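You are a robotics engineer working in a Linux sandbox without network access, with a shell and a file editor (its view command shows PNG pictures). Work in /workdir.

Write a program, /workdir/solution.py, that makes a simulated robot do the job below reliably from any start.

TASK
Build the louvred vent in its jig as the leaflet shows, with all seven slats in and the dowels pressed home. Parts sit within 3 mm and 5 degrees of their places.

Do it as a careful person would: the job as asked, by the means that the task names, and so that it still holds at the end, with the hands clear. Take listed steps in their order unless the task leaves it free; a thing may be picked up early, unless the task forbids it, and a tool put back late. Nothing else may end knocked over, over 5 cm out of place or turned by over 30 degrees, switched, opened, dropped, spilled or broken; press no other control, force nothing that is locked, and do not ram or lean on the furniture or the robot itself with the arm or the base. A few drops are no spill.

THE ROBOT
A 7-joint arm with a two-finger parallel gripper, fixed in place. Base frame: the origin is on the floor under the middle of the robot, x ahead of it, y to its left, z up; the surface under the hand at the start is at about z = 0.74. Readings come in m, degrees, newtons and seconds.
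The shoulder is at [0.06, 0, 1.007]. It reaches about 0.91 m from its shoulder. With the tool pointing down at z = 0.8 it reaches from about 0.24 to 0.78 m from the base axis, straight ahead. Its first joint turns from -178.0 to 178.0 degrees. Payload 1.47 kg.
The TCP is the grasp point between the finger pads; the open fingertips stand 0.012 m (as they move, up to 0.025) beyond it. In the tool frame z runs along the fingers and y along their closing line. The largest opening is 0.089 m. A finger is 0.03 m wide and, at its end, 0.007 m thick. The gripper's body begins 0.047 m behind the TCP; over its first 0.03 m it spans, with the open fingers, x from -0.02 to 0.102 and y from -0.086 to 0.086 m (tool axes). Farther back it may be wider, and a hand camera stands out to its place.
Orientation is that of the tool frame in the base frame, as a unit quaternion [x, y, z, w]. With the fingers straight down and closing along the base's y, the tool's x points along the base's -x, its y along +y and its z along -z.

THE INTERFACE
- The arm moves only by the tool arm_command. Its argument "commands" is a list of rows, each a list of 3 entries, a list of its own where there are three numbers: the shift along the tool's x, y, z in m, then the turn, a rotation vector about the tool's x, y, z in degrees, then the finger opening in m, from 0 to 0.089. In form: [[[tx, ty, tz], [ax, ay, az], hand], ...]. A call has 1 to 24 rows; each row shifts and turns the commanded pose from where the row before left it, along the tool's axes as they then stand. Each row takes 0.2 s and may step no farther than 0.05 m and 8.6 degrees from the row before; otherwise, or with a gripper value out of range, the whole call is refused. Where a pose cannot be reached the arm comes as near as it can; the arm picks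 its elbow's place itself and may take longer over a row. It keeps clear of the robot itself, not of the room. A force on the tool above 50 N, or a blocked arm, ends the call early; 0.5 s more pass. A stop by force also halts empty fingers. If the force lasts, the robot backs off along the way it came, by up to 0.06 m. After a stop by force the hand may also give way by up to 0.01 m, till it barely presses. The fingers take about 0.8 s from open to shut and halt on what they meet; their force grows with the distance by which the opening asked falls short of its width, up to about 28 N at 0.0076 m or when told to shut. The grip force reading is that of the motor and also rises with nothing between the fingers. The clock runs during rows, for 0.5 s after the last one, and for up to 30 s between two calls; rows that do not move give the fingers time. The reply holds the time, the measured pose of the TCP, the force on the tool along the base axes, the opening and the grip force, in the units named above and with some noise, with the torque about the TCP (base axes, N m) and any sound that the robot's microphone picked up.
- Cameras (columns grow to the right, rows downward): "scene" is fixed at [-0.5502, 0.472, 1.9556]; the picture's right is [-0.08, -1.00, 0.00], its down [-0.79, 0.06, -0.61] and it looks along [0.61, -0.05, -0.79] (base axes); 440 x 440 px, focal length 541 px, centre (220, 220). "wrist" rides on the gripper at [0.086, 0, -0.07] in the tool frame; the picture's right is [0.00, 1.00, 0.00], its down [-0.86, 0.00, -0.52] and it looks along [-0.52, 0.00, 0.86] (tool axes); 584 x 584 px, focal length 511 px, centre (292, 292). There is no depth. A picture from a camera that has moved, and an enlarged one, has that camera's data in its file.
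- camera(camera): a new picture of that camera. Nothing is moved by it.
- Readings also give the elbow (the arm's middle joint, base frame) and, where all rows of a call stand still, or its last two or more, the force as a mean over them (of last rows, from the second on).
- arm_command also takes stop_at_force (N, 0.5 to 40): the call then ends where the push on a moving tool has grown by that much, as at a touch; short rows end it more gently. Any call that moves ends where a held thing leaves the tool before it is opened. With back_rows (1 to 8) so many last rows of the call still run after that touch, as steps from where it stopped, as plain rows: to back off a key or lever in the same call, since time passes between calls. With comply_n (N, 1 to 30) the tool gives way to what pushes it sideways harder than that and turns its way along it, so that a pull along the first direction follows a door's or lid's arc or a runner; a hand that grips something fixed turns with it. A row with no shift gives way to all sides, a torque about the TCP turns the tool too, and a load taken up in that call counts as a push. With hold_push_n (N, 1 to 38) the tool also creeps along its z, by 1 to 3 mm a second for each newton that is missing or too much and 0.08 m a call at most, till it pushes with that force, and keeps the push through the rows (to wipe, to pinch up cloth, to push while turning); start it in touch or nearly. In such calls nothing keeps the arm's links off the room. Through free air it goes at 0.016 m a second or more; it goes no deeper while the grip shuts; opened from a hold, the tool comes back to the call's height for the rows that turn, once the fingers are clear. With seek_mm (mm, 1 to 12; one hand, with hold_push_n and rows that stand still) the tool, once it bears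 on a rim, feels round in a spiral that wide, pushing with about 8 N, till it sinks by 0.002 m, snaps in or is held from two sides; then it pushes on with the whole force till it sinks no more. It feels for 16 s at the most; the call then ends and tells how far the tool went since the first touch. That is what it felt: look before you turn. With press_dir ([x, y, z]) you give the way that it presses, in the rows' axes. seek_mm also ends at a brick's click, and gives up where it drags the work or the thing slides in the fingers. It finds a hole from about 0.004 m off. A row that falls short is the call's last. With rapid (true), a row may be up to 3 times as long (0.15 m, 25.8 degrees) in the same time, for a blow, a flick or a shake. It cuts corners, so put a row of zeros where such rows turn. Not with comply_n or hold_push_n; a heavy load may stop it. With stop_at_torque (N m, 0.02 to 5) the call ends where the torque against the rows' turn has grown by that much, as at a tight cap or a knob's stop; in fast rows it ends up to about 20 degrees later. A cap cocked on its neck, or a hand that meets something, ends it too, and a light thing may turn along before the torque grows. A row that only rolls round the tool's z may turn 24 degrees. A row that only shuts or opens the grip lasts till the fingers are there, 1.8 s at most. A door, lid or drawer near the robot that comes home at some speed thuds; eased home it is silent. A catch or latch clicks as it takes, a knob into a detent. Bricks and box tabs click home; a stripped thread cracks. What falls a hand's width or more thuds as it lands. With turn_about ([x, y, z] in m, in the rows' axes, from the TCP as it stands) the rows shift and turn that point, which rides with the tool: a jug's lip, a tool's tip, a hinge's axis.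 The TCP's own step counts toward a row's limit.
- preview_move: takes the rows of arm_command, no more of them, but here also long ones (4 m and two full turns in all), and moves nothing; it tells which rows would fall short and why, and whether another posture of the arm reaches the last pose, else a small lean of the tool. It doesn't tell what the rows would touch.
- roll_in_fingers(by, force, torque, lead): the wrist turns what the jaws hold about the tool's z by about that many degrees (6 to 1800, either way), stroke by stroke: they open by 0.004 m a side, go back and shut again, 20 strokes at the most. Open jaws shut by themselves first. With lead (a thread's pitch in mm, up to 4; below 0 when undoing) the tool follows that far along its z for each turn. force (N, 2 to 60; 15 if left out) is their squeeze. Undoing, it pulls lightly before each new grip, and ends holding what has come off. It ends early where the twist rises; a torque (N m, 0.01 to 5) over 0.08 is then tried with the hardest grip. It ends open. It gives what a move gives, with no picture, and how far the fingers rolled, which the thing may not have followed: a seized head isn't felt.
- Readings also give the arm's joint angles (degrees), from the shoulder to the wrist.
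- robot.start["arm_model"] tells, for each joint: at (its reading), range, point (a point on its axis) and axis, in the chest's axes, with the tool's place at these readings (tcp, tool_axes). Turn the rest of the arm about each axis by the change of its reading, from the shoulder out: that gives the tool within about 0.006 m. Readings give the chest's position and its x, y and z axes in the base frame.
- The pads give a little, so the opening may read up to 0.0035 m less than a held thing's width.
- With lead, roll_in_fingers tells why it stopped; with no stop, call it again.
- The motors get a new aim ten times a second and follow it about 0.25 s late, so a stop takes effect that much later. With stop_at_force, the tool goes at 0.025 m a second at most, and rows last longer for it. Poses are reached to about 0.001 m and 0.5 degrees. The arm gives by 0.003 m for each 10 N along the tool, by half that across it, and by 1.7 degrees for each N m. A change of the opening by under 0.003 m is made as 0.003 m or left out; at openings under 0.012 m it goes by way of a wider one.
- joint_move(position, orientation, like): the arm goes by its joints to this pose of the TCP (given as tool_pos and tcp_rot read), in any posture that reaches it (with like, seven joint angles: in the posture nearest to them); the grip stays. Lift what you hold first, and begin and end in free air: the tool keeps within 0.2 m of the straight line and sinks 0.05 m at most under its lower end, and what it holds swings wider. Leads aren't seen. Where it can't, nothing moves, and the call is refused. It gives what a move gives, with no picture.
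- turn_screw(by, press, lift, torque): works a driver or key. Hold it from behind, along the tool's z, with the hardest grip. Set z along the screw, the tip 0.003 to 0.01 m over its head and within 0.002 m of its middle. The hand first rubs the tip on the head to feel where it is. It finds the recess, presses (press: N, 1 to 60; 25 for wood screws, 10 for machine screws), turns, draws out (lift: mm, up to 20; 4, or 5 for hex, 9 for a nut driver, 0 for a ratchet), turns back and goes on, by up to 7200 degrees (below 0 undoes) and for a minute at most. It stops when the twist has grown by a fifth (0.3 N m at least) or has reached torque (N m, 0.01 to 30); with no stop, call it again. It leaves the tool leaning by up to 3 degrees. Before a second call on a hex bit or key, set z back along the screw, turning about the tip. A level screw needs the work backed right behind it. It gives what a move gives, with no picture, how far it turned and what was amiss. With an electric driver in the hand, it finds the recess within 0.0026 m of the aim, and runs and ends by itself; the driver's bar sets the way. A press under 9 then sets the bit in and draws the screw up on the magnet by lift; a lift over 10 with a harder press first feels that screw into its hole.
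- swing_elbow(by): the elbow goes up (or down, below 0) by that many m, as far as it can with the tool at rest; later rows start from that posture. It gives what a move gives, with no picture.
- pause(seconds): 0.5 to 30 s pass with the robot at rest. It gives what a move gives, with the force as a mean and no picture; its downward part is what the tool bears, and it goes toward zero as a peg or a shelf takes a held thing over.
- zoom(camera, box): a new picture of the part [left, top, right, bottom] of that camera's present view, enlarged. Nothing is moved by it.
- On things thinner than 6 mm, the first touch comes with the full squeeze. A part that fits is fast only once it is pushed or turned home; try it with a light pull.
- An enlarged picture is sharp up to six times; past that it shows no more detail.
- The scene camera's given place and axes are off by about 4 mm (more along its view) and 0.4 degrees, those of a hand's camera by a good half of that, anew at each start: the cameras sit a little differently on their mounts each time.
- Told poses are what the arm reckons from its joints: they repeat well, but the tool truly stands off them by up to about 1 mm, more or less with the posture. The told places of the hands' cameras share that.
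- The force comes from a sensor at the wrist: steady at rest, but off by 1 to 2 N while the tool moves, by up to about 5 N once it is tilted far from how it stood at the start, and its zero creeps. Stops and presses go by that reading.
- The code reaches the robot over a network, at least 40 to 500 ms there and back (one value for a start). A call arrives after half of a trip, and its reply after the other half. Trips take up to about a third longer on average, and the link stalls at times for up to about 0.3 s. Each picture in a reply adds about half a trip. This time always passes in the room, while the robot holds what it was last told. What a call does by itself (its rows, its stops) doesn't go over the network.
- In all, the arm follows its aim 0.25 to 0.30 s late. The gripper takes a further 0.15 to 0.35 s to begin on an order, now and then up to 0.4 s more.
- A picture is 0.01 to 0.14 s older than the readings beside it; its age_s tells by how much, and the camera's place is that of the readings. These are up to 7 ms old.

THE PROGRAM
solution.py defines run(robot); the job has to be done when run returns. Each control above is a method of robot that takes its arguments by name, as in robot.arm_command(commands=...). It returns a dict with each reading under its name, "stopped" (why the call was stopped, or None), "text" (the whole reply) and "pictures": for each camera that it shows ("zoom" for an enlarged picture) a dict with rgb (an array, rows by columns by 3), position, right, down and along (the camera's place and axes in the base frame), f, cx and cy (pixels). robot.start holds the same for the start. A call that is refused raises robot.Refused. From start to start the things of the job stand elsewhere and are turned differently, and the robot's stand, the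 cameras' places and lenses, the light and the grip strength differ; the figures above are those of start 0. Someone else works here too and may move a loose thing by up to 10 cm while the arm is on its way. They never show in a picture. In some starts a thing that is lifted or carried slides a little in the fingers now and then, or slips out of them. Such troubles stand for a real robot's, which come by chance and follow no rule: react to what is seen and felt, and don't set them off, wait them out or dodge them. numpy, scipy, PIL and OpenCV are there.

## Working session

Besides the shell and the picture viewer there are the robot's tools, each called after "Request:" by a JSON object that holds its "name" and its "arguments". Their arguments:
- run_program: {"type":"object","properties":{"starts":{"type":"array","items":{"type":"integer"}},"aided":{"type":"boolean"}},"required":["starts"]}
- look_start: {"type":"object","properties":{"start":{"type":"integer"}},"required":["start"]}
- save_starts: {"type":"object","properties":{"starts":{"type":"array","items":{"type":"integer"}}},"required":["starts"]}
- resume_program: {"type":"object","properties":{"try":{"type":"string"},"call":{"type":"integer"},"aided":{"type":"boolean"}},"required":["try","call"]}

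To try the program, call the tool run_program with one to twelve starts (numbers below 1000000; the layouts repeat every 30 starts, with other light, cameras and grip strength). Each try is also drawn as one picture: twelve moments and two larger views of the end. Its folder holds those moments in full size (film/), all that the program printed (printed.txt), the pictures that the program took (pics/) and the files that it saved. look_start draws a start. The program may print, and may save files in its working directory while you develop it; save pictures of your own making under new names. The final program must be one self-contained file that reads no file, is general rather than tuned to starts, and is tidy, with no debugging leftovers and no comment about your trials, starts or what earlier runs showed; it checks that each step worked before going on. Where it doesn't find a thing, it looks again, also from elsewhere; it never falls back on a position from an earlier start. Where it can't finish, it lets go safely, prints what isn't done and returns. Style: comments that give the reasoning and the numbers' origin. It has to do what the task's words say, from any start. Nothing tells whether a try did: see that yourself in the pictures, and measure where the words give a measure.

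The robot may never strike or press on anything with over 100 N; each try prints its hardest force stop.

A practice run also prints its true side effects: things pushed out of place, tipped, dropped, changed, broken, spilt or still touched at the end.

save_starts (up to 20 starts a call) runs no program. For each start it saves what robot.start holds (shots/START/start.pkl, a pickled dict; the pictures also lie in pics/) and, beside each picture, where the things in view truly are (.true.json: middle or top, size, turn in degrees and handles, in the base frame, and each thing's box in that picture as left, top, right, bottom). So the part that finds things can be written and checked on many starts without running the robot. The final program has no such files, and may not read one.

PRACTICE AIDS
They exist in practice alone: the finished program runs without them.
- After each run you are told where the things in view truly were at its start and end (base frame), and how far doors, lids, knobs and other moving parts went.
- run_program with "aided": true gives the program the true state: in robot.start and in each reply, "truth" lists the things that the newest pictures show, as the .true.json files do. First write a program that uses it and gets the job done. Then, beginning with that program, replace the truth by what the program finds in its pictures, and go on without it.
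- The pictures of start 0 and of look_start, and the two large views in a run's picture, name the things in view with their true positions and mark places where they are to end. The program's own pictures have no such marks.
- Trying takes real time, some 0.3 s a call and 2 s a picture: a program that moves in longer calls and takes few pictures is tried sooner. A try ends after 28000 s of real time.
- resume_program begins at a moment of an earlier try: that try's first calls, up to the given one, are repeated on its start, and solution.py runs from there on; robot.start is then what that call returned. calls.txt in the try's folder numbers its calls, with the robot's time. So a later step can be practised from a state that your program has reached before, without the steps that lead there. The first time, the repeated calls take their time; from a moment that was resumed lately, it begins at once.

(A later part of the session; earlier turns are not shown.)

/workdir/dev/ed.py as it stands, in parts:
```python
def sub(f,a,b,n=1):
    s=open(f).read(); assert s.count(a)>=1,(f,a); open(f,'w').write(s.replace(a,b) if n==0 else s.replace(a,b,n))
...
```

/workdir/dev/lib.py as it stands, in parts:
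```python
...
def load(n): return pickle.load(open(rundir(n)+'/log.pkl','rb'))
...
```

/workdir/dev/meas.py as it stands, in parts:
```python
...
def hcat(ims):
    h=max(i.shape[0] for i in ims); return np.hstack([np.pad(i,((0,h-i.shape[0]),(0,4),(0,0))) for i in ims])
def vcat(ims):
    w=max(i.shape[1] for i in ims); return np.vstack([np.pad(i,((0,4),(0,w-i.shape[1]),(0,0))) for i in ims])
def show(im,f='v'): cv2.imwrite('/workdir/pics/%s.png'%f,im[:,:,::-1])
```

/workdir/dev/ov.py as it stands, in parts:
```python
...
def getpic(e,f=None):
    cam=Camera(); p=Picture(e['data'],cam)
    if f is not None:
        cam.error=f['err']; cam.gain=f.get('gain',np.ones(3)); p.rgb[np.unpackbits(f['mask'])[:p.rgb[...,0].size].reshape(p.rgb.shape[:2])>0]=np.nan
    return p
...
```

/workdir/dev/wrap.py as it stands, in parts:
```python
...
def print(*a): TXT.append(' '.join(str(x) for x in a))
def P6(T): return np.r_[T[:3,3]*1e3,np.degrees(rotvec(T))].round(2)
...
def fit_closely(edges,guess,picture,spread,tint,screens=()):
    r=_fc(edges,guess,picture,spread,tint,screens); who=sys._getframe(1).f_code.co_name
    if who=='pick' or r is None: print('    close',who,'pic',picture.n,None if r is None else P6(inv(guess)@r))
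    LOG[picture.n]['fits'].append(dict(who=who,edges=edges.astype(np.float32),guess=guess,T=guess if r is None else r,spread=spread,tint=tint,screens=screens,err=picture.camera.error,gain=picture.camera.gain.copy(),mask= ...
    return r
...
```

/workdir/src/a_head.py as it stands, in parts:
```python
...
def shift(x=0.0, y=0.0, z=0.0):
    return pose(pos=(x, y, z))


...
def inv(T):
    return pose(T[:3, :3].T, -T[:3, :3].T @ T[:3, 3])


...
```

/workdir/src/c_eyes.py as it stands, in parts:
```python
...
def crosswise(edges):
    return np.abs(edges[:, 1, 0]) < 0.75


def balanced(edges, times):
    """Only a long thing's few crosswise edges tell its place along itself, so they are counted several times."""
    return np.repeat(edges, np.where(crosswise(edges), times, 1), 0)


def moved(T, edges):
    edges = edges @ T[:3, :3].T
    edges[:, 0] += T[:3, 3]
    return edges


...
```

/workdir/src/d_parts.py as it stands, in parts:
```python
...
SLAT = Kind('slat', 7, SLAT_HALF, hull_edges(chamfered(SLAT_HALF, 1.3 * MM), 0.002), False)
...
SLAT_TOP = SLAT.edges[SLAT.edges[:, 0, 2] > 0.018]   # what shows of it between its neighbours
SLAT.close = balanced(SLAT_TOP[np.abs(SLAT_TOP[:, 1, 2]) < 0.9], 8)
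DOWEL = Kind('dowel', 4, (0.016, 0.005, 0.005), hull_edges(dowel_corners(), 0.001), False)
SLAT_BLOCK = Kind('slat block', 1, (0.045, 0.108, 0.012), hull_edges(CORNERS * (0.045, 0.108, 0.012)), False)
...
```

```bash
cd /workdir && cat dev/wrap.py dev/mk.py dev/sum.sh dev/ed.py dev/lib.py dev/h2.py; ls dev runs | head -150
```

```text
# ================= dev instrumentation
import pickle,time,traceback,builtins
np.set_printoptions(precision=2,suppress=True,linewidth=200)
LOG=[]; NCALL=[0]; TXT=[]
def print(*a): TXT.append(' '.join(str(x) for x in a))
def P6(T): return np.r_[T[:3,3]*1e3,np.degrees(rotvec(T))].round(2)
def P4(T): return np.r_[T[:3,3]*1e3,heading(T[:3,0])].round(1)
_init=Picture.__init__
def _pinit(self,data,camera):
    _init(self,data,camera); self.n=len(LOG); LOG.append(dict(data=data,fits=[],call=NCALL[0]))
Picture.__init__=_pinit
_fit=fit
def fit(edges,guess,pictures,spread,tint=WOOD,screens=(),camera_spread=None):
    r=_fit(edges,guess,pictures,spread,tint,screens,camera_spread)
    who=sys._getframe(1).f_code.co_name
    if who not in('find_things','jamb_like','find_leaflet','find_slat_block','<listcomp>','fit_closely'):
        print('    fit',who,'pic',pictures[0].n,'d',P6(inv(guess)@r[0]),'share %.2f n %d'%r[1:])
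        for p in pictures: LOG[p.n]['fits'].append(dict(who=who,edges=edges.astype(np.float32),guess=guess,T=r[0],spread=spread,tint=tint,screens=screens,err=p.camera.error,gain=p.camera.gain.copy(),mask=np.packbits(np.isnan(p.rgb[...,0]))))
    return r
import sys
class Spy:
    def __init__(s,r): s.r=r; s.start=r.start; s.Refused=r.Refused
    def __getattr__(s,n):
        def f(**k):
            NCALL[0]+=1; r=getattr(s.r,n)(**k)
            if n=='arm_command' and (len(k)>1 or r['stopped'] or sys._getframe(3).f_code.co_name=='enter'): print('    call',NCALL[0],'t',r['time_s'],'F',r['ft_force'],'M',r['torque'],'w',r['width'],(r['stopped'] or '')[:70])
            if 'short' in r['text'] or 'reach' in r['text'] or 'thud' in r['text'] or (r['stopped'] and 'as much as' not in r['stopped']) or 'sound' in r['text']: print('    TEXT',NCALL[0],r['text'].split('elbow:')[-1][:400].replace('\n',' | '))
            return r
        return f
def _trace(name,after=None):
    f=getattr(Builder,name)
    def g(self,*a,**k):
        r=f(self,*a,**k)
        if after: after(self,r,*a)
        return r
    setattr(Builder,name,g)
_trace('travel',lambda s,r,*a:print('    at',P4(s.arm.aim),'q',s.arm.joints.round().astype(int),'off',P6(inv(s.arm.aim)@s.arm.measured)[:3]))
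_trace('calibrate',lambda s,r:print('JIG',P4(s.jig),'cam',P6(s.camera.error)))
_trace('take_stock',lambda s,r,*a:print('STOCK',[(t.kind.name,*P4(t.pose).round().astype(int).tolist()) for t in s.loose],None if s.leaflet is None else P4(s.leaflet)))
_trace('pick',lambda s,r,t,g:print('  picked',t.kind.name,'grip',P6(g.tool),'cost',round(g.cost,2),'w',s.arm.reply['width']))
_trace('enter',lambda s,r,seat,lie,drift,aim:print('  entered',r,'aim',aim,'drift',(P6(inv(seat.frame)@drift@seat.frame))[[0,1,2,5]]))
_trace('insert_dowel',lambda s,r,seat,lie:print('  entered True dowel',P6(inv(seat.frame)@s.arm.measured@s.hold)[:3]))
_trace('back_out',lambda s,r:print('  backed out',r))
_sh=Builder.see_hold
def _see_hold(s,pic):
    h=s.hold; pv=shift(*s.grip.pivot); r=_sh(s,pic)
    if s.held.kind is not DOWEL: print('    hold pic',pic.n,r,P6(inv(h@pv)@s.hold@pv)[[0,1,2,4]])
    return r
Builder.see_hold=_see_hold
_gl=Grain.locate
def _loc(s,pic,guess,pivot):
    r=_gl(s,pic,guess,pivot); pv=shift(*pivot); print('    grain %.2f'%r[1],P6(inv(guess@pv)@r[0]@pv)[[0,2,4]]); return r
Grain.locate=_loc
_fc=fit_closely
def fit_closely(edges,guess,picture,spread,tint,screens=()):
    r=_fc(edges,guess,picture,spread,tint,screens); who=sys._getframe(1).f_code.co_name
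    if who=='pick' or r is None: print('    close',who,'pic',picture.n,None if r is None else P6(inv(guess)@r))
    LOG[picture.n]['fits'].append(dict(who=who,edges=edges.astype(np.float32),guess=guess,T=guess if r is None else r,spread=spread,tint=tint,screens=screens,err=picture.camera.error,gain=picture.camera.gain.copy(),mask=np.packbits(np.isnan(picture.rgb[...,0]))))
    return r
_trace('press',lambda s,r,*a:print('  pressed, left %.1f'%(r*1e3)))
_trace('check',lambda s,r,*a:print('  checked, left %.1f'%(r*1e3)))
_err=Seat.error
def _e(self,T):
    r=_err(self,T)
    if sys._getframe(1).f_code.co_name=='enter': print('    seat error %.1f %.1f %.1f'%(r[0]*1e3,r[1]*1e3,r[2]))
    return r
Seat.error=_e
_trace('feel_plate',lambda s,r:print('LEVEL',s.level))
_trace('set_down',lambda s,r,*a:print('  set down',P4(s.loose[-1].pose)))
_trace('look_into_jig',lambda s,r,*a:print('  frame',[(n,P4(inv(s.jig)@t.pose)) for n,t in s.built.items() if 'jamb' in n]))
def save_state(b,name):
    th=lambda t:(t.kind.name,t.pose)
    pickle.dump(dict(call=NCALL[0],err=b.camera.error,gain=b.camera.gain,level=b.level,jig=b.jig,leaflet=b.leaflet,loose=[th(t) for t in b.loose],built={n:th(t) for n,t in b.built.items()},aim=b.arm.aim,opening=b.arm.opening,model=MODEL[0]),open(name,'wb'))
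def load_state(b,d):
    K={k.name:k for k in KINDS}; th=lambda t:Thing(K[t[0]],t[1])
    b.camera.error,b.level,b.jig,b.leaflet=d['err'],d['level'],d['jig'],d['leaflet']; b.loose=[th(t) for t in d['loose']]; b.built={n:th(t) for n,t in d['built'].items()}
    b.camera.gain=d['gain']
    b.arm.aim,b.arm.opening=d['aim'],d['opening']; NCALL[0]=d['call']
MODEL=[None]
def run(robot):
    robot=Spy(robot); t0=time.time()
    if STATE: robot.start={**robot.start,**STATE['model']}
    MODEL[0]={k:robot.start[k] for k in('arm_model','chest position')}
    b=Builder(robot)
    try:
        if STATE: load_state(b,STATE)
        else: b.prepare()
        if EXTRA: EXTRA(b)
        for i,(kind,place) in enumerate(STEPS):
            if not FIRST<=i<LAST: continue
            save_state(b,'state%d.pkl'%i); print('STEP',i,kind.name,place,'call',NCALL[0],'t',b.arm.reply['time_s'],'real',round(time.time()-t0))
            for attempt in range(4):
                try: b.build_in(kind,place); break
                except Trouble as e:
                    print('TROUBLE',e,'call',NCALL[0],'w',b.arm.reply['width'],P4(b.arm.measured)); b.robot.camera(camera='scene'); b.snap(); b.recover()
            else: print('Not done',i); break
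        save_state(b,'state%d.pkl'%LAST); print('END call',NCALL[0],'t',b.arm.reply['time_s'],'real',round(time.time()-t0))
    except Exception: print(traceback.format_exc())
    pickle.dump(LOG,open('log.pkl','wb')); open('log.txt','w').write('\n'.join(TXT)+'\n')
    builtins.print('; '.join(t[:70] if t[:3]!='Tra' else t[-120:] for t in TXT if t[:3] in('TRO','Tra','END','Not'))[:600])
import sys,glob,pickle
# mk.py final | mk.py first last [run]
src=''.join(open(f).read() for f in sorted(glob.glob('/workdir/src/*.py')))
if sys.argv[1]!='final':
    first,last=int(sys.argv[1]),int(sys.argv[2]); st=None
    if len(sys.argv)>3:
        r=sys.argv[3].split(':'); d=glob.glob('/workdir/runs/%03d_start%s'%(int(r[0]),r[1] if r[1:] else '*'))[0]; st=open(d+'/state%d.pkl'%first,'rb').read(); print(d,'call',pickle.loads(st)['call'])
    src+=open('/workdir/dev/wrap.py').read()+'\nFIRST,LAST=%d,%d\nSTATE=%s\n'%(first,last,'pickle.loads(%r)'%st if st else None)
    src+=open(sys.argv[4]).read() if len(sys.argv)>4 else 'EXTRA=None\n'
open('/workdir/solution.py','w').write(src)
#!/bin/bash
# sum.sh RUN : one line per start
for d in /workdir/runs/$(printf %03d $1)_start*; do echo -n "== ${d##*start}:"; grep -E "STEP|entered|TROUBLE|set down|Traceback|END|Not done" $d/log.txt | awk '/STEP/{printf " %s",$2; next} /entered True/{next} /entered False/{printf "x"; next} /set down/{printf "d"; next} /END/{printf " END %s",$5; next} {s=$0; sub(/TROUBLE (the )?/,"",s); sub(/ w 0.*/,"",s); sub(/ call /,"@",s); printf "[%s]", s}'; echo; done
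def sub(f,a,b,n=1):
    s=open(f).read(); assert s.count(a)>=1,(f,a); open(f,'w').write(s.replace(a,b) if n==0 else s.replace(a,b,n))
def cut(f,a,b,new):
    s=open(f).read(); i=s.index(a); j=s.index(b,i); open(f,'w').write(s[:i]+new+s[j:])
A,B,C,D,E,F,G=['/workdir/src/'+n+'.py' for n in('a_head','b_arm','c_eyes','d_parts','e_find','f_plan','g_build')]
W='/workdir/dev/wrap.py'
import glob,pickle,sys,time,json
for f in sorted(glob.glob('/workdir/src/*.py')): exec(compile(open(f).read(),f,'exec'))
np.set_printoptions(precision=3,suppress=True,linewidth=200)
sys.path.insert(0,'/workdir/dev')
from meas import hcat,vcat,show,grid
def rundir(n): return glob.glob('/workdir/runs/%03d_start%s'%(int(str(n).split(':')[0]),(str(n).split(':')+['*'])[1]))[0]
def load(n): return pickle.load(open(rundir(n)+'/log.pkl','rb'))
def P6(T): return np.r_[T[:3,3]*1e3,np.degrees(rotvec(T))].round(2)
def P4(T): return np.r_[T[:3,3]*1e3,heading(T[:3,0])].round(2)
def overlay(pic,items,k=1,crop=None):
    im=u8(pic.rgb)
    im=cv2.resize(im,None,fx=k,fy=k,interpolation=cv2.INTER_CUBIC)
    for e,T in items:
        p=pic.profiles(moved(T,e),np.linspace(-.001,.001,5),WOOD,())[0]
        for u,v in (pic.pixels(p)+.5)*k-.5:
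            if 0<=u<im.shape[1]-1 and 0<=v<im.shape[0]-1: cv2.circle(im,(int(round(u)),int(round(v))),0 if k<2 else 1,(0,255,255),-1)
    if crop: im=im[crop[1]*k:crop[3]*k,crop[0]*k:crop[2]*k]
    return np.ascontiguousarray(im)
def ortho(pic,F,ru,rv,res):
    a,b=np.meshgrid(np.arange(ru[0],ru[1],res),np.arange(rv[0],rv[1],res))
    uv=pic.pixels(apply(F,np.dstack([a,b,0*a]))).astype(np.float32)
    return cv2.remap(u8(pic.rgb),uv[...,0],uv[...,1],cv2.INTER_LINEAR)
def u8(a): return np.where(np.isfinite(a),a,np.float32([0,0,70])).astype(np.uint8)
exec(open('/workdir/dev/ov.py').read().split("if __name__")[0])
items=eval(sys.argv[1]); c=int(sys.argv[2]); k=float(sys.argv[3]); crop=eval(sys.argv[4]); run=sys.argv[5] if len(sys.argv)>5 else '17'
ims=[]
for s,i in items:
    L=load('%s:%d'%(run,s)); e=dict(L[i])
    im=draw(e,k,crop); cv2.putText(im,'%d:%d'%(s,i),(5,20),0,.6,(255,255,0),2); ims.append(im)
while len(ims)%c: ims.append(ims[0]*0)
show(vcat([hcat(ims[i:i+c]) for i in range(0,len(ims),c)]))
dev:
cal5.pkl
cal8.pkl
ctx.sh
e1.py
e2.py
ed.py
h1.py
h10.py
h11.py
h2.py
h3.py
h4.py
h5.py
h6.py
h7.py
h8.py
h9.py
jigs.pkl
jigs.py
kin.py
lay0.pkl
lay1.pkl
lay10.pkl
lay11.pkl
lay13.pkl
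lay15.pkl
lay19.pkl
lay3.pkl
lay4.pkl
lay5.pkl
lay6.pkl
lay7.pkl
lay8.pkl
lay9.pkl
leaf.pkl
lib.py
m2.py
m3.py
meas.py
mk.py
mont.py
ov.py
plantest.py
s1.py
sets.py
sum.sh
sv.py
t1.py
t2.py
t3.py
t4.py
t5.py
t6.py
why.py
wrap.py
x1.py
x2.py
x3.py
x4.py
xbase.py

runs:
002_start1
003_start1
004_start2
005_start2
006_start12
007_start12
008_start12
009_start12
010_start12
011_start12
012_start12
013_start12
014_start12
015_start0
015_start3
016_start1
016_start10
016_start11
016_start13
016_start15
016_start19
016_start4
016_start5
016_start6
016_start7
016_start8
016_start9
017_start0
017_start1
017_start10
017_start11
017_start13
017_start15
017_start19
017_start3
017_start4
017_start7
017_start8
017_start9
018_start12
019_start12
020_start12
021_start1
021_start10
021_start7
021_start8
022_start8
023_start0
023_start11
023_start13
023_start14
023_start15
023_start19
023_start2
023_start3
023_start4
023_start5
023_start6
023_start9
024_start4
```

```bash
cd /workdir && dev/sum.sh 23; dev/sum.sh 21; ls runs/023_start2 runs/023_start2/pics | head -60; cat dev/h10.py dev/h11.py dev/ov.py dev/sets.py
```

```text
== 0: 0 1 2 3 4 5 6 7 8 9 10 11 12 13d 14[fingers did not close on the dowel@389]d[far right dowel is not seen in its place@454][no dowel is to be found@494][no dowel is to be found@532][Not done 14] END 1300.6
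== 11: 0 1 2 3 4[slat is not seen in the fingers@109]d[slat is not seen in the fingers@145]d[slat is not seen in the fingers@181]d[slat is not seen in the fingers@218]d[Not done 4] END 494.6
== 13: 0 1 2 3 4 5 6 7 8 9 10 11 12 13d 14d 15 16d END 1005.4
== 14: 0 1 2 3 4 5 6 7 8 9 10 11 12 13 14d 15[fingers did not close on the cover strip@426] 16 END 903.9
== 15: 0 1[right jamb is not where it was@50] 2 3 4[slat is not seen in the fingers@140]d[slat is not seen in the fingers@177]d[slat is not seen in the fingers@213]d[slat is not seen in the fingers@249]d[Not done 4] END 569.4
== 19: 0 1 2 3 4 5 6 7 8 9 10 11 12d 13d 14d 15 16d END 1084.1
== 2: 0[part slipped out of the fingers@42][no left jamb is to be found@87][no left jamb is to be found@130][no left jamb is to be found@172][Not done 0] END 372.3
== 3: 0 1[part slipped out of the fingers@61][no right jamb is to be found@103][no right jamb is to be found@142][no right jamb is to be found@182][Not done 1] END 479.9
== 4: 0 1 2 3 4 5 6 7 8 9 10 11 12 13[near right dowel is not seen in its place@362] 14d 15 16 END 1171.1
== 5: 0 1 2 3 4 5 6 7 8 9 10 11 12d 13d 14d 15 16[cover strip is not where it was@491][part slipped out of the fingers@524] END 1131.9
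== 6: 0 1 2 3 4 5 6 7 8 9 10 11 12 13 14d 15 16 END 1017.8
== 9: 0 1[right jamb is not where it was@51][part slipped out of the fingers@82][no right jamb is to be found@125][no right jamb is to be found@165][Not done 1] END 335.4
== 1: 0 1 2 3 4 5 6 7 8 9 10 11 12[far left dowel has slid too far in the fingers@313]d[fingers met something beside the dowel@366][fingers met something beside the dowel@412][fingers met something beside the dowel@459][Not done 12] END 910.9
== 10: 0 1 2 3 4 5 6 7 8 9 10 11 12d 13d 14d 15 16 END 1059.3
== 7: 0 1 2 3 4 5 6[jig cannot be looked into@166] 7 8 9 10 11 12 13d 14dxx[a pose was not reached@458]d 15 16 END 1286.2
== 8: 0 1 2 3 4 5 6 7 8xxxxxxxx[slat 5 does not go in@256]d 9 10 11 12xxxxx[far left dowel does not go in@442][part slipped out of the fingers@486]xxxx 13 14d 15 16 END 1393.1
runs/023_start2:
calls.txt
film
film.png
log.pkl
log.txt
pics
printed.txt
solution.py
state0.pkl
state17.pkl

runs/023_start2/pics:
000_scene.json
000_scene.png
000_wrist.json
000_wrist.png
005_wrist.json
005_wrist.png
008_wrist.json
008_wrist.png
011_wrist.json
011_wrist.png
014_wrist.json
014_wrist.png
017_wrist.json
017_wrist.png
020_wrist.json
020_wrist.png
022_wrist.json
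022_wrist.png
026_wrist.json
026_wrist.png
036_wrist.json
036_wrist.png
040_wrist.json
040_wrist.png
044_wrist.json
044_wrist.png
048_wrist.json
048_wrist.png
055_scene.json
055_scene.png
056_wrist.json
056_wrist.png
065_wrist.json
065_wrist.png
067_wrist.json
067_wrist.png
071_wrist.json
071_wrist.png
073_wrist.json
073_wrist.png
077_wrist.json
077_wrist.png
079_wrist.json
079_wrist.png
082_wrist.json
082_wrist.png
085_wrist.json
exec(open('/workdir/dev/ov.py').read().split("if __name__")[0])
C=[]
for r in eval(sys.argv[1]):
    L=load(r); fresh=False
    for i,e in enumerate(L):
        if any(f['who']=='pick' for f in e['fits']): fresh=True
        fs=[f for f in e['fits'] if f['who']=='see_hold']
        if fs and fresh:
            fresh=False
            if len(fs[0]['edges'])==len(SLAT.close): C.append((r,i,e,fs[0]))
for name,tint in (('LIT+PALE',SLAT.tint),('PALE',PALE),('WOOD',WOOD),('G',[(-0.3,1.2,-0.9)])):
    R=[]
    for r,i,e,f in C:
        p=getpic(e,f); T=fit_closely(f['edges'].astype(float),f['guess'],p,[.004,.0005,.006,.2,3,.2],tint)
        R.append(np.full(3,np.nan) if T is None else P6(inv(f['guess'])@T)[[0,2,4]])
    R=np.array(R); print(name,len(R),'fail',np.isnan(R[:,0]).sum(),'med',np.nanmedian(R,0).round(1),'mad',(1.48*np.nanmedian(np.abs(R-np.nanmedian(R,0)),0)).round(1))
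    print('   ',[(c[0][3:],c[1],*x.round(1).tolist()) for c,x in zip(C,R) if abs(x[0]-np.nanmedian(R[:,0]))>1.3])
exec(open('/workdir/dev/ov.py').read().split("if __name__")[0])
R=[];odd=[]
for r in eval(sys.argv[1]):
    L=load(r); H=None
    for i,e in enumerate(L):
        if any(f['who']=='pick' for f in e['fits']): H=None
        fs=[f for f in e['fits'] if f['who']=='see_hold']
        if fs and len(fs[0]['edges'])==len(SLAT.close):
            f=fs[0]; p=getpic(e,f); first=H is None
            if first: H=H0=inv(p.tool)@f['guess']
            for k,sp in enumerate(([.003,.0005,.004,.2,2,.2],[.004,.0005,.006,.2,6,.2])):
                T=fit_closely(f['edges'].astype(float),p.tool@H,p,sp,SLAT.tint)
                if T is not None: H=inv(p.tool)@T; break
            d=P6(inv(H0)@H)[[0,2,4]]
            if T is None or k or abs(d[0])>1.2 or abs(d[2])>.8 or abs(d[1]-1)>2: odd.append((r,i,k,T is not None,*d.round(1).tolist()))
            elif not first: R.append(d)
print(len(R),np.mean(R,0),np.std(R,0)); print(*odd,sep='\n')
# ov.py run 'pic list' cols [k] [crop]
exec(open('/workdir/dev/lib.py').read())
def getpic(e,f=None):
    cam=Camera(); p=Picture(e['data'],cam)
    if f is not None:
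        cam.error=f['err']; cam.gain=f.get('gain',np.ones(3)); p.rgb[np.unpackbits(f['mask'])[:p.rgb[...,0].size].reshape(p.rgb.shape[:2])>0]=np.nan
    return p
def draw(e,k=1,crop=None):
    im=cv2.resize(e['data']['rgb'],None,fx=k,fy=k,interpolation=cv2.INTER_CUBIC)
    last={}
    for f in e['fits']: last[(f['who'],tuple(np.round(f['guess'][:3,3],2)))]=f
    for f in last.values():
        p=getpic(e,f); pt,ac,px,dr=p.profiles(moved(f['T'],f['edges'].astype(float)),np.linspace(-.001,.001,11),f['tint'],f['screens'])
        for (u,v),d in zip((p.pixels(pt)+.5)*k-.5,dr): cv2.circle(im,(int(round(u)),int(round(v))),0 if k<1.4 else 1,(0,255,255) if d[3:8].max()>16 else (255,0,255),-1)
    if crop: im=im[int(crop[1]*k):int(crop[3]*k),int(crop[0]*k):int(crop[2]*k)]
    return np.ascontiguousarray(im)
if __name__=='__main__' and len(sys.argv)>3:
    L=load(sys.argv[1]); idx=eval(sys.argv[2]); c=int(sys.argv[3]); k=float(sys.argv[4]) if len(sys.argv)>4 else 1; crop=eval(sys.argv[5]) if len(sys.argv)>5 else None
    ims=[draw(L[i],k,crop) for i in idx]; show(vcat([hcat(ims[i:i+c]) for i in range(0,len(ims),c)]))
exec(open('/workdir/dev/lib.py').read())
import os
SETS={0:'15:0',3:'15:3',**{k:'16:%d'%k for k in (1,4,5,6,7,8,9,10,11,13,15,19)}}
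def truth(i):
    out=[]
    for f in glob.glob(f'/workdir/shots/{i%30}/pics/*.true.json'):
        for t in json.load(open(f))['things']:
            if not any(np.linalg.norm(np.array(t['centre'])-o[1])<.003 for o in out): out.append((t['name'],np.array(t['centre']),t['yaw']))
    return out
def wrist(e,cam):
    p=Picture(e['data'],cam); p.cover(placed(p.tool,finger_boxes(OPEN)),1.5*MM); return p
def getset(k):
    L=load(SETS[k]); cal=[i for i,e in enumerate(L) if any(f['who']=='calibrate' for f in e['fits'])]
    f=[f for f in L[cal[0]]['fits'] if f['who']=='calibrate'][-1]; cam=Camera(); cam.error=f['err']
    stops=apply(f['T'],[[(x,y,0.0135) for y in np.linspace(-0.06,0.06,25)] for x in (-0.159,0.159)])
    cam.gain*=JIG_WOOD/np.nanmedian(np.vstack([wrist(L[i],cam).sample(stops,np.eye(3)).reshape(-1,3) for i in cal]),0)
    return L,cam,f['T'],[e for e in L[1:cal[0]]][-8:],[L[i] for i in cal]
```

View /workdir/start0/pics/000_scene.png

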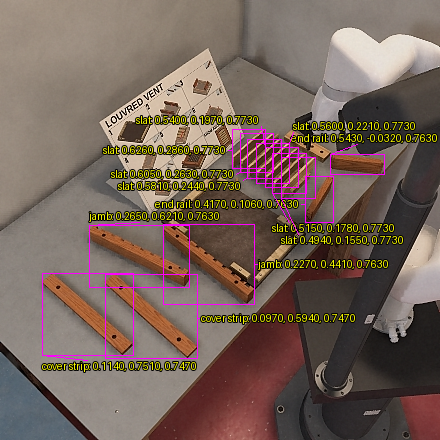

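```bash
cd /workdir && export OMP_NUM_THREADS=1 OPENBLAS_NUM_THREADS=1 && grep -n -A8 "STEP 4" runs/023_start11/log.txt | cut -c1-200; grep -n -A8 "STEP 4" runs/023_start15/log.txt | cut -c1-200; python dev/h2.py '[(11,27),(11,28),(15,36),(15,37)]' 4 0.8 '(0,0,584,584)' 23
```

```text
111:STEP 4 slat 0 call 100 t 207.4 real 318
112-    at [ 459.4   46.   874.7 -101. ] q [ 15  -5  -8 139  -1  46 108] off [ 0.41  0.1  -0.12]
113-    close pick pic 27 [-1.2  -0.15  0.    0.    0.   -0.01]
114-    call 104 t 215.8 F [-0.2, 0.2, 0.2] M [-0.04, -0.04, 0.0] w 0.0164 
115-  picked slat grip [-12.    -0.    36.68   0.   180.     0.  ] cost 0.0 w 0.0068
116-    at [330.8 272.5 854.6  89.9] q [ 39 -12  19 158 -79  34  38] off [-0.53 -0.27 -0.03]
117-    close see_hold pic 28 None
118-    close see_hold pic 28 None
119-    hold pic 28 False [-0.  0. -0.  0.]
118:STEP 4 slat 0 call 130 t 270.6 real 362
119-    at [466.2  25.8 874.5 -80.6] q [  5  -4  -1 138   0  46  84] off [ 0.02 -0.4  -0.32]
120-    close pick pic 36 [-1.4   0.44  0.    0.    0.    0.02]
121-    call 135 t 284.0 F [0.3, 0.3, -0.4] M [-0.04, 0.04, 0.02] w 0.0168 
122-  picked slat grip [-12.    -0.    36.68   0.   180.     0.  ] cost 0.0 w 0.0067
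123-    at [330.4 271.7 854.4  89.9] q [ 26 -13  32 158 -78  31  37] off [ 0.06 -0.01 -0.34]
124-    close see_hold pic 37 None
125-    close see_hold pic 37 None
126-    hold pic 37 False [0. 0. 0. 0.]
```

View /workdir/pics/v.png

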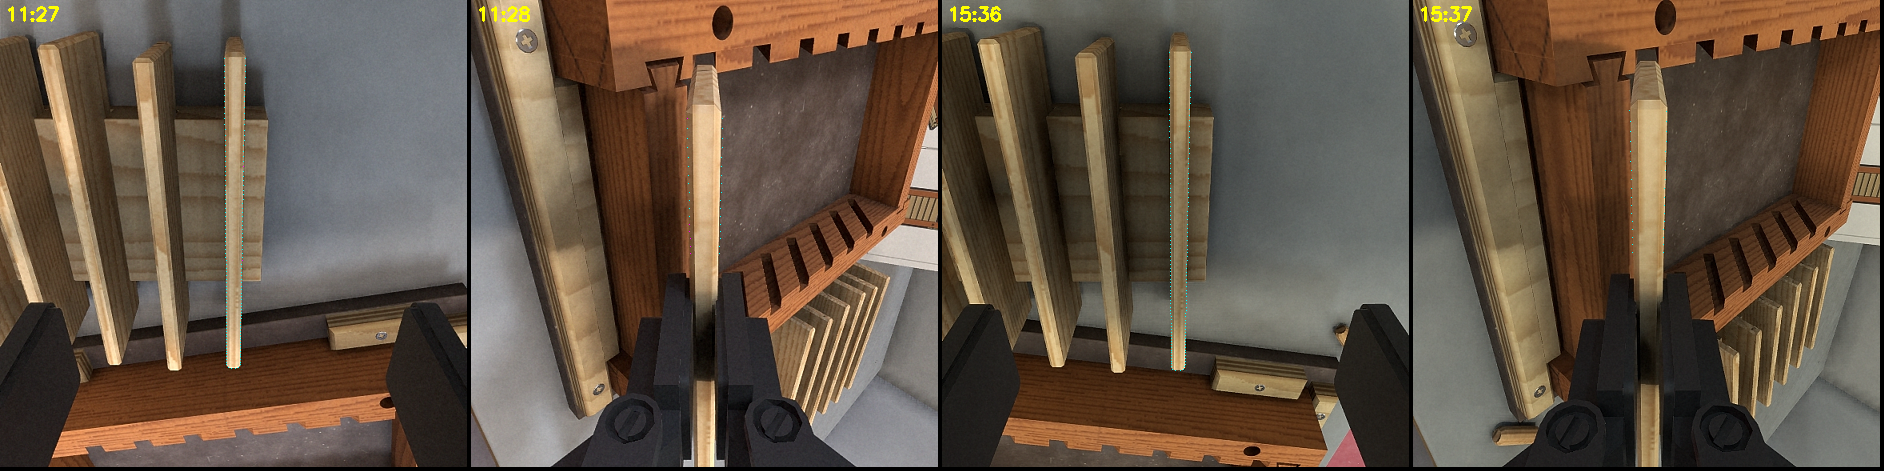

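```bash
cd /workdir && export OMP_NUM_THREADS=1 OPENBLAS_NUM_THREADS=1 && cat > dev/h12.py <<'EOF'
exec(open('/workdir/dev/ov.py').read().split("if __name__")[0])
E=SLAT.edges; up=np.abs(E[:,1,2])>0.9; top=E[:,0,2]>0.018
old=SLAT.close
new=np.vstack([old,E[up],np.repeat(E[~top&~up&crosswise(E)],8,0)])
print(len(old),len(new))
for r in eval(sys.argv[1]):
    L=load(r)
    for i,e in enumerate(L):
        fs=[f for f in e['fits'] if f['who'] in('see_hold','pick') and len(f['edges'])==len(old)]
        if not fs: continue
        f=fs[0]; p=getpic(e,f); off=f['edges'][0,0]-old[0,0]; out=[]
        for ed in (old,new):
            T=fit_closely(moved(shift(*off),ed),f['guess'],p,f['spread'],SLAT.tint,f['screens'])
            out.append(None if T is None else P6(inv(f['guess'])@T)[[0,2,4]])
        if out[0] is None or out[1] is None or np.abs(out[0]-out[1]).max()>.5: print(r,i,f['who'],*out)
EOF
time python dev/h12.py "['23:11','23:15','23:0','23:13','21:8']"
```

```text
920 1624
23:11 28 see_hold None [-0.26 -0.52  0.1 ]
23:11 38 see_hold None [-0.07 -0.59 -0.05]
23:11 48 see_hold None [ 0.02 -0.39 -0.07]
23:11 58 see_hold None [-0.3  -0.59  0.02]
23:15 37 see_hold None [ 0.28  0.19 -0.09]
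23:15 47 see_hold None [ 0.38  0.13 -0.1 ]
23:15 57 see_hold None [ 0.49  0.33 -0.1 ]
23:15 67 see_hold None [ 0.43  0.12 -0.11]
21:8 45 see_hold None None
21:8 46 see_hold None None
real	0m10.201s
user	0m9.832s
sys	0m0.348s
```

```bash
cd /workdir && python - <<'EOF'
exec(open('dev/ed.py').read())
sub(D,"""SLAT.close = balanced(SLAT_TOP[np.abs(SLAT_TOP[:, 1, 2]) < 0.9], 8)
""","""SLAT_UPRIGHT = np.abs(SLAT.edges[:, 1, 2]) > 0.9
SLAT.close = np.vstack([SLAT.edges[SLAT_UPRIGHT],
                        balanced(SLAT.edges[~SLAT_UPRIGHT & (crosswise(SLAT.edges) | (SLAT.edges[:, 0, 2] > 0))], 8)])
""")
EOF
for s in 2 3 9 5; do echo "=== $s"; grep -B6 -A1 "TROUBLE the part slipped" runs/023_start$s/log.txt | cut -c1-420; done; echo; grep -B6 -A1 "TROUBLE the part slipped" runs/021_start8/log.txt | cut -c1-420; grep -l "left the tool" runs/*/log.txt; sed -n 48,58p runs/023_start2/calls.txt | cut -c1-300
```

```text
=== 2
    at [411.6 220.7 848.2  -8. ] q [ 19   0  13 138   0  42  41] off [-0.14  0.27 -0.16]
    close pick pic 12 [ 0.99 -0.05  0.    0.    0.   -0.11]
    call 39 t 78.1 F [0.0, -0.3, -0.2] M [0.05, 0.01, 0.0] w 0.0344 
  picked left jamb grip [  0.     0.    19.94 180.     0.     0.  ] cost 0.0 w 0.0248
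    call 42 t 83.0 F [0.2, -0.2, -0.1] M [0.04, 0.04, 0.0] w 0.0 stopped in row 4: the held thing left the tool; the commanded pose is 
    TEXT 42  [0.102, 0.0251, 1.301] | joints allow a turn about the tool's z of: [130.0, -210.0] | chest position: [0.0, -0.0, 1.0069] | chest axes: [[1.0, 0.0, 0.0], [0.0, 1.0, 0.0], [0.0, 0.0, 1.0]] | stopped in row 4: the held thing left the tool; the commanded pose is now the measured one
TROUBLE the part slipped out of the fingers call 42 w 0.0 [418.5 208.4 855.3  -6.9]
    call 48 t 90.9 F [0.1, -0.1, -0.2] M [0.02, 0.01, -0.01] w 0.0301 
=== 3
    at [201.5 553.1 848.2  48.6] q [ 75  26   1 102  -1  52  28] off [-0.26 -0.81 -0.66]
    close pick pic 16 [ 0.7  -0.05  0.    0.    0.    0.5 ]
    call 58 t 144.4 F [-0.4, 0.1, -0.1] M [-0.02, -0.05, 0.0] w 0.034 
  picked right jamb grip [  0.     0.    19.94 180.     0.     0.  ] cost 0.0 w 0.0239
    call 61 t 150.1 F [-0.7, 0.2, -0.2] M [-0.05, -0.1, -0.01] w 0.0 stopped in row 5: the held thing left the tool; the commanded pose is 
    TEXT 61  [0.1079, 0.1609, 1.252] | joints allow a turn about the tool's z of: [160.0, -230.0] | chest position: [0.0, -0.0, 1.0071] | chest axes: [[1.0, 0.0, 0.0], [0.0, 1.0, 0.0], [0.0, 0.0, 1.0]] | stopped in row 5: the held thing left the tool; the commanded pose is now the measured one
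TROUBLE the part slipped out of the fingers call 61 w 0.0 [211.1 548.  870.9  49.2]
    call 67 t 159.9 F [-0.3, 0.4, -0.1] M [-0.07, -0.04, 0.0] w 0.03 
=== 9
    at [ 56.8 612.9 847.2  40. ] q [89 34  1 89 -1 56 51] off [-0.03  0.43  0.04]
    close pick pic 26 [-0.11  0.1   0.    0.    0.   -0.09]
    call 78 t 144.0 F [0.1, -0.3, 0.4] M [0.05, 0.03, 0.01] w 0.0339 
  picked right jamb grip [  0.     0.    19.94 180.     0.     0.  ] cost 0.0 w 0.0241
    call 82 t 153.9 F [0.1, 0.0, 0.3] M [-0.01, 0.01, 0.0] w 0.0 stopped in row 4: the held thing left the tool; the commanded pose is 
    TEXT 82  [0.1329, 0.1329, 1.263] | joints allow a turn about the tool's z of: [190.0, -230.0] | chest position: [0.0001, 0.0001, 1.007] | chest axes: [[1.0, 0.0, 0.0], [0.0, 1.0, 0.0], [0.0, 0.0, 1.0]] | stopped in row 4: the held thing left the tool; the commanded pose is now the measured one
TROUBLE the part slipped out of the fingers call 82 w 0.0 [332.4 443.  821.8  44.8]
    call 88 t 160.4 F [0.3, -0.3, 0.2] M [0.04, 0.05, 0.0] w 0.0301 
=== 5
    at [ -12.8  697.4  832.  -124.8] q [  96   58    1   51   -1   71 -139] off [0.27 0.47 0.7 ]
    close pick pic 85 [-0.35  0.19  0.    0.    0.    0.08]
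    call 521 t 1038.1 F [-0.6, -0.4, 0.2] M [0.06, -0.08, 0.0] w 0.0437 
  picked cover strip grip [-90.    0.   19.8   0.  180.    0. ] cost 1.8 w 0.034
    call 524 t 1042.9 F [-0.2, -0.1, 0.2] M [0.01, -0.06, -0.01] w 0.0 stopped in row 5: the held thing left the tool; the commanded pose is 
    TEXT 524  [0.041, 0.2721, 1.128] | joints allow a turn about the tool's z of: [300.0, -40.0] | chest position: [-0.0, -0.0001, 1.0069] | chest axes: [[1.0, 0.0002, -0.0001], [-0.0002, 1.0, 0.0], [0.0001, 0.0, 1.0]] | stopped in row 5: the held thing left the tool; the commanded pose is now the measured one
TROUBLE the part slipped out of the fingers call 524 w 0.0 [   4.4  697.4  870.6 -129.9]
    call 530 t 1049.9 F [-0.6, -0.3, 0.3] M [0.06, -0.08, 0.01] w 0.0399 

    close pick pic 106 [-0.01 -0.78  0.    0.    0.   -1.6 ]
    call 481 t 950.3 F [1.1, -0.2, 0.9] M [-0.12, 0.1, 0.13] w 0.0195 
    call 482 t 952.4 F [1.2, -0.5, 1.1] M [-0.06, 0.09, 0.14] w 0.0195 stopped in row 7: the force on the tool changed by as much as was aske
  picked dowel grip [-20.48   0.    22.06 155.88   0.    90.  ] cost 0.0 w 0.0101
    call 486 t 959.5 F [1.0, -0.3, 2.1] M [-0.18, -0.01, 0.06] w 0.0 stopped in row 12: the held thing left the tool; the commanded pose is
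    TEXT 486  [0.1989, -0.015, 1.2701] | joints allow a turn about the tool's z of: [300.0, -50.0] | chest position: [-0.0001, 0.0001, 1.007] | chest axes: [[1.0, 0.0, 0.0], [0.0, 1.0, 0.0], [0.0, 0.0, 1.0]] | stopped in row 12: the held thing left the tool; the commanded pose is now the measured one
TROUBLE the part slipped out of the fingers call 486 w 0.0 [463.4 130.4 861.2  92.3]
    call 492 t 966.7 F [1.3, -0.3, 1.2] M [-0.11, 0.07, 0.08] w 0.016 
runs/017_start3/log.txt
runs/017_start9/log.txt
runs/021_start8/log.txt
runs/023_start2/log.txt
runs/023_start3/log.txt
runs/023_start5/log.txt
runs/023_start9/log.txt
48 90.9 s arm_command
49 94.7 s arm_command
50 96.0 s joint_move
51 96.3 s camera
52 99.0 s arm_command
53 99.2 s camera
54 102.0 s arm_command
55 103.3 s joint_move
56 103.5 s camera
57 106.3 s arm_command
58 106.5 s camera
```

```bash
cd /workdir && python - <<'EOF'
exec(open('dev/lib.py').read())
ims=[]
for r,c in (('23:2',42),('23:3',61),('23:9',82),('23:5',524)):
    L=load(r); i=[k for k,e in enumerate(L) if e['call']>c][0]
    ims+= [cv2.resize(L[i]['data']['rgb'],(480,480)),cv2.resize(L[i+1]['data']['rgb'],(480,480))]
show(vcat([hcat(ims[0::2]),hcat(ims[1::2])]))
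EOF
```

```text
(no output)
```

View /workdir/pics/v.png

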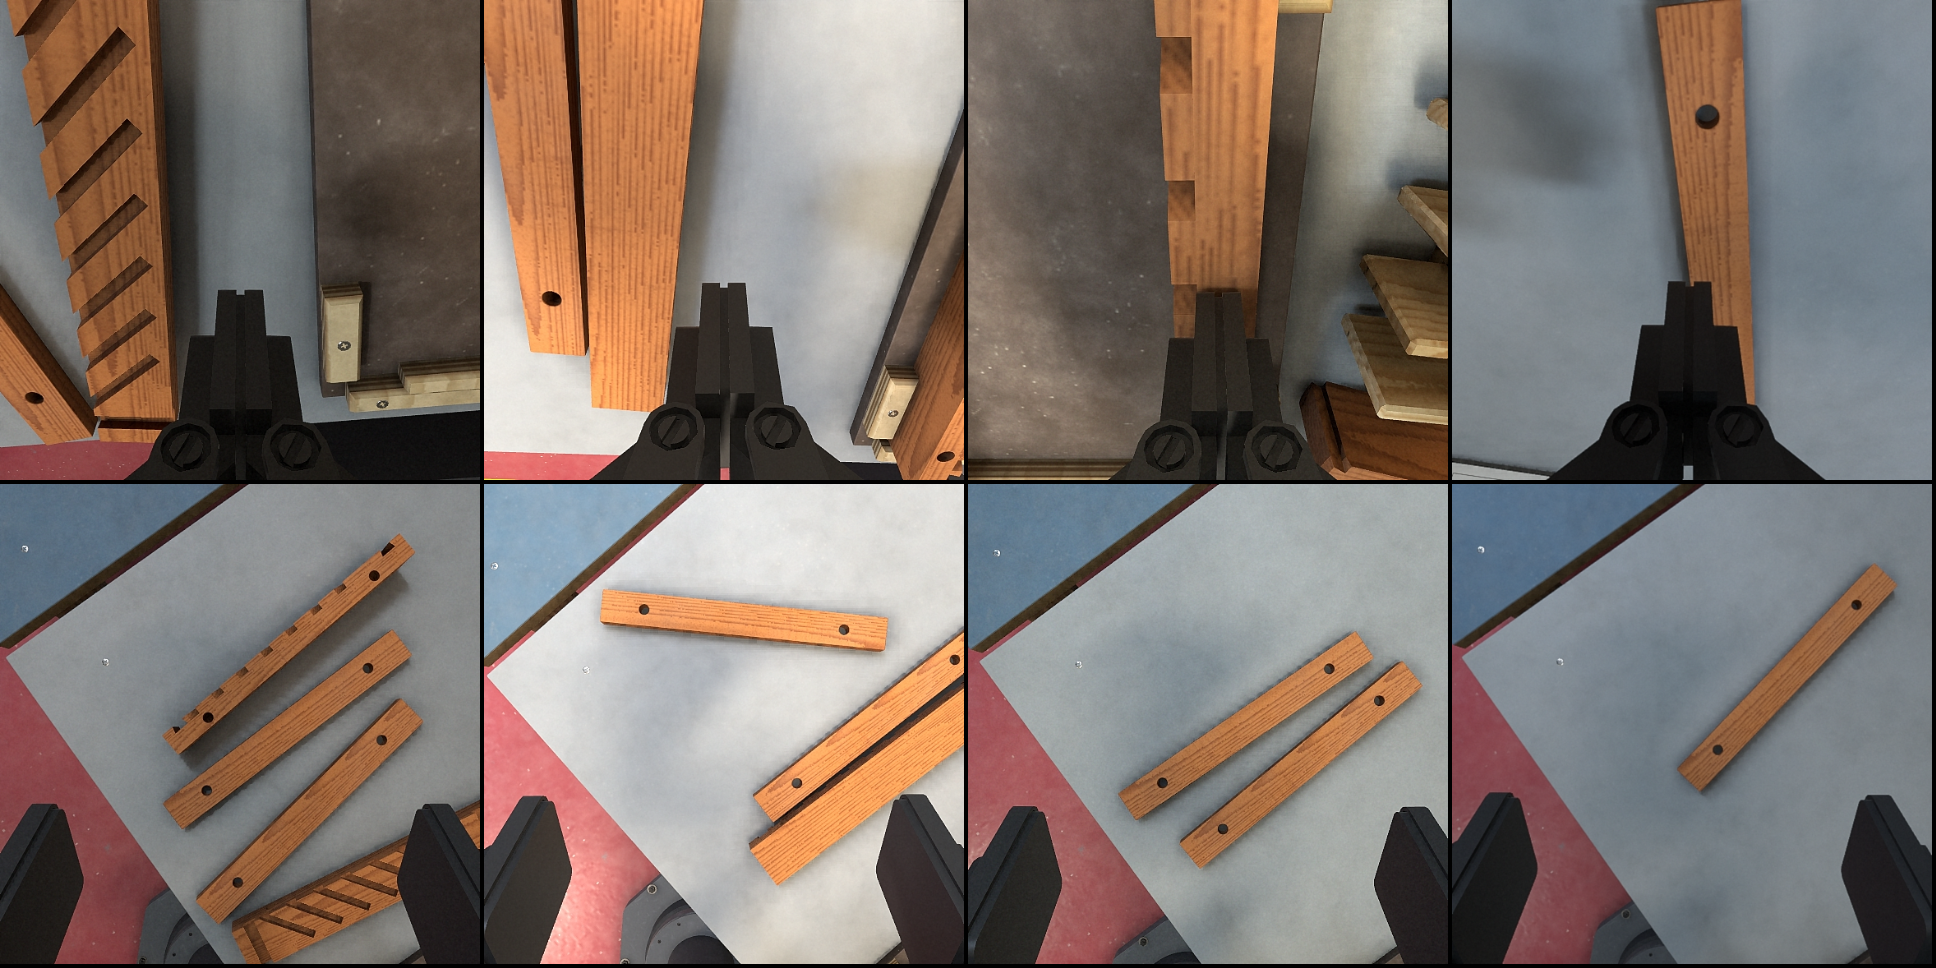

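```bash
cd /workdir && python - <<'EOF'
import glob,re
for d in sorted(glob.glob('runs/02[13]_start*')):
    step=None
    for l in open(d+'/log.txt'):
        if l.startswith('STEP'): step=l.split(' call')[0]
        m=re.match(r'\s+hold pic (\d+) (\w+) \[(.*)\]',l)
        if m:
            v=[float(x) for x in m.group(3).split()]
            if abs(v[0])>2.5 or abs(v[2])>2.5 or abs(v[3])>2.5: print(d[5:],step,m.group(1),v)
EOF
grep -B4 "left the tool" runs/017_start3/log.txt runs/017_start9/log.txt | cut -c1-170 | grep -v TEXT
```

```text
021_start8 STEP 3 end rail 1 25 [0.76, 0.05, -6.59, 1.1]
021_start8 STEP 8 slat 4 45 [-0.22, -0.15, 8.2, 0.03]
021_start8 STEP 8 slat 4 46 [-0.07, 0.41, 0.03, 8.12]
021_start8 STEP 16 cover strip (-1, 0) 150 [0.65, 0.05, -5.7, -3.48]
023_start0 STEP 10 slat 6 54 [-2.52, 0.04, 0.17, 0.04]
023_start19 STEP 16 cover strip (-1, 0) 77 [0.51, -0.3, -2.91, 3.21]
runs/017_start3/log.txt-    at [201.4 553.  848.4  48.7] q [ 74  26   2 102  -1  52  28] off [-0.73 -0.25 -0.36]
runs/017_start3/log.txt-    fit pick pic 26 d [0.91 0.26 0.   0.   0.   0.4 ] share 0.89 n 196
runs/017_start3/log.txt-    call 81 t 199.0 F [-0.2, 0.3, -0.1] M [-0.07, -0.03, 0.01] w 0.034 
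runs/017_start3/log.txt-  picked right jamb grip [  0.     0.    19.94 180.     0.     0.  ] cost 0.0 w 0.0239
runs/017_start3/log.txt:    call 84 t 205.8 F [0.0, 0.3, -0.5] M [-0.07, -0.01, 0.0] w 0.0 stopped in row 10: the held thing left the tool; the commanded pose is
runs/017_start3/log.txt:TROUBLE a move was stopped: stopped in row 10: the held thing left the tool; the commanded pose is now the measured one call 84 w 0.0 [353.7 408.6
--
runs/017_start9/log.txt-    at [ 78.  677.4 847.3  39.3] q [88 50  1 64 -1 67 50] off [0.18 0.17 0.14]
runs/017_start9/log.txt-    fit pick pic 35 d [ 0.68 -0.04  0.    0.    0.   -0.08] share 0.84 n 177
runs/017_start9/log.txt-    call 112 t 194.3 F [0.1, -0.2, 0.2] M [0.03, 0.02, 0.01] w 0.0339 
runs/017_start9/log.txt-  picked right jamb grip [  0.     0.    19.94 180.     0.     0.  ] cost 0.0 w 0.0241
runs/017_start9/log.txt:    call 115 t 199.6 F [0.0, -0.2, 0.1] M [0.03, 0.0, 0.0] w 0.0 stopped in row 8: the held thing left the tool; the commanded pose is 
runs/017_start9/log.txt:TROUBLE a move was stopped: stopped in row 8: the held thing left the tool; the commanded pose is now the measured one call 115 w 0.0 [216.7 600.6
```

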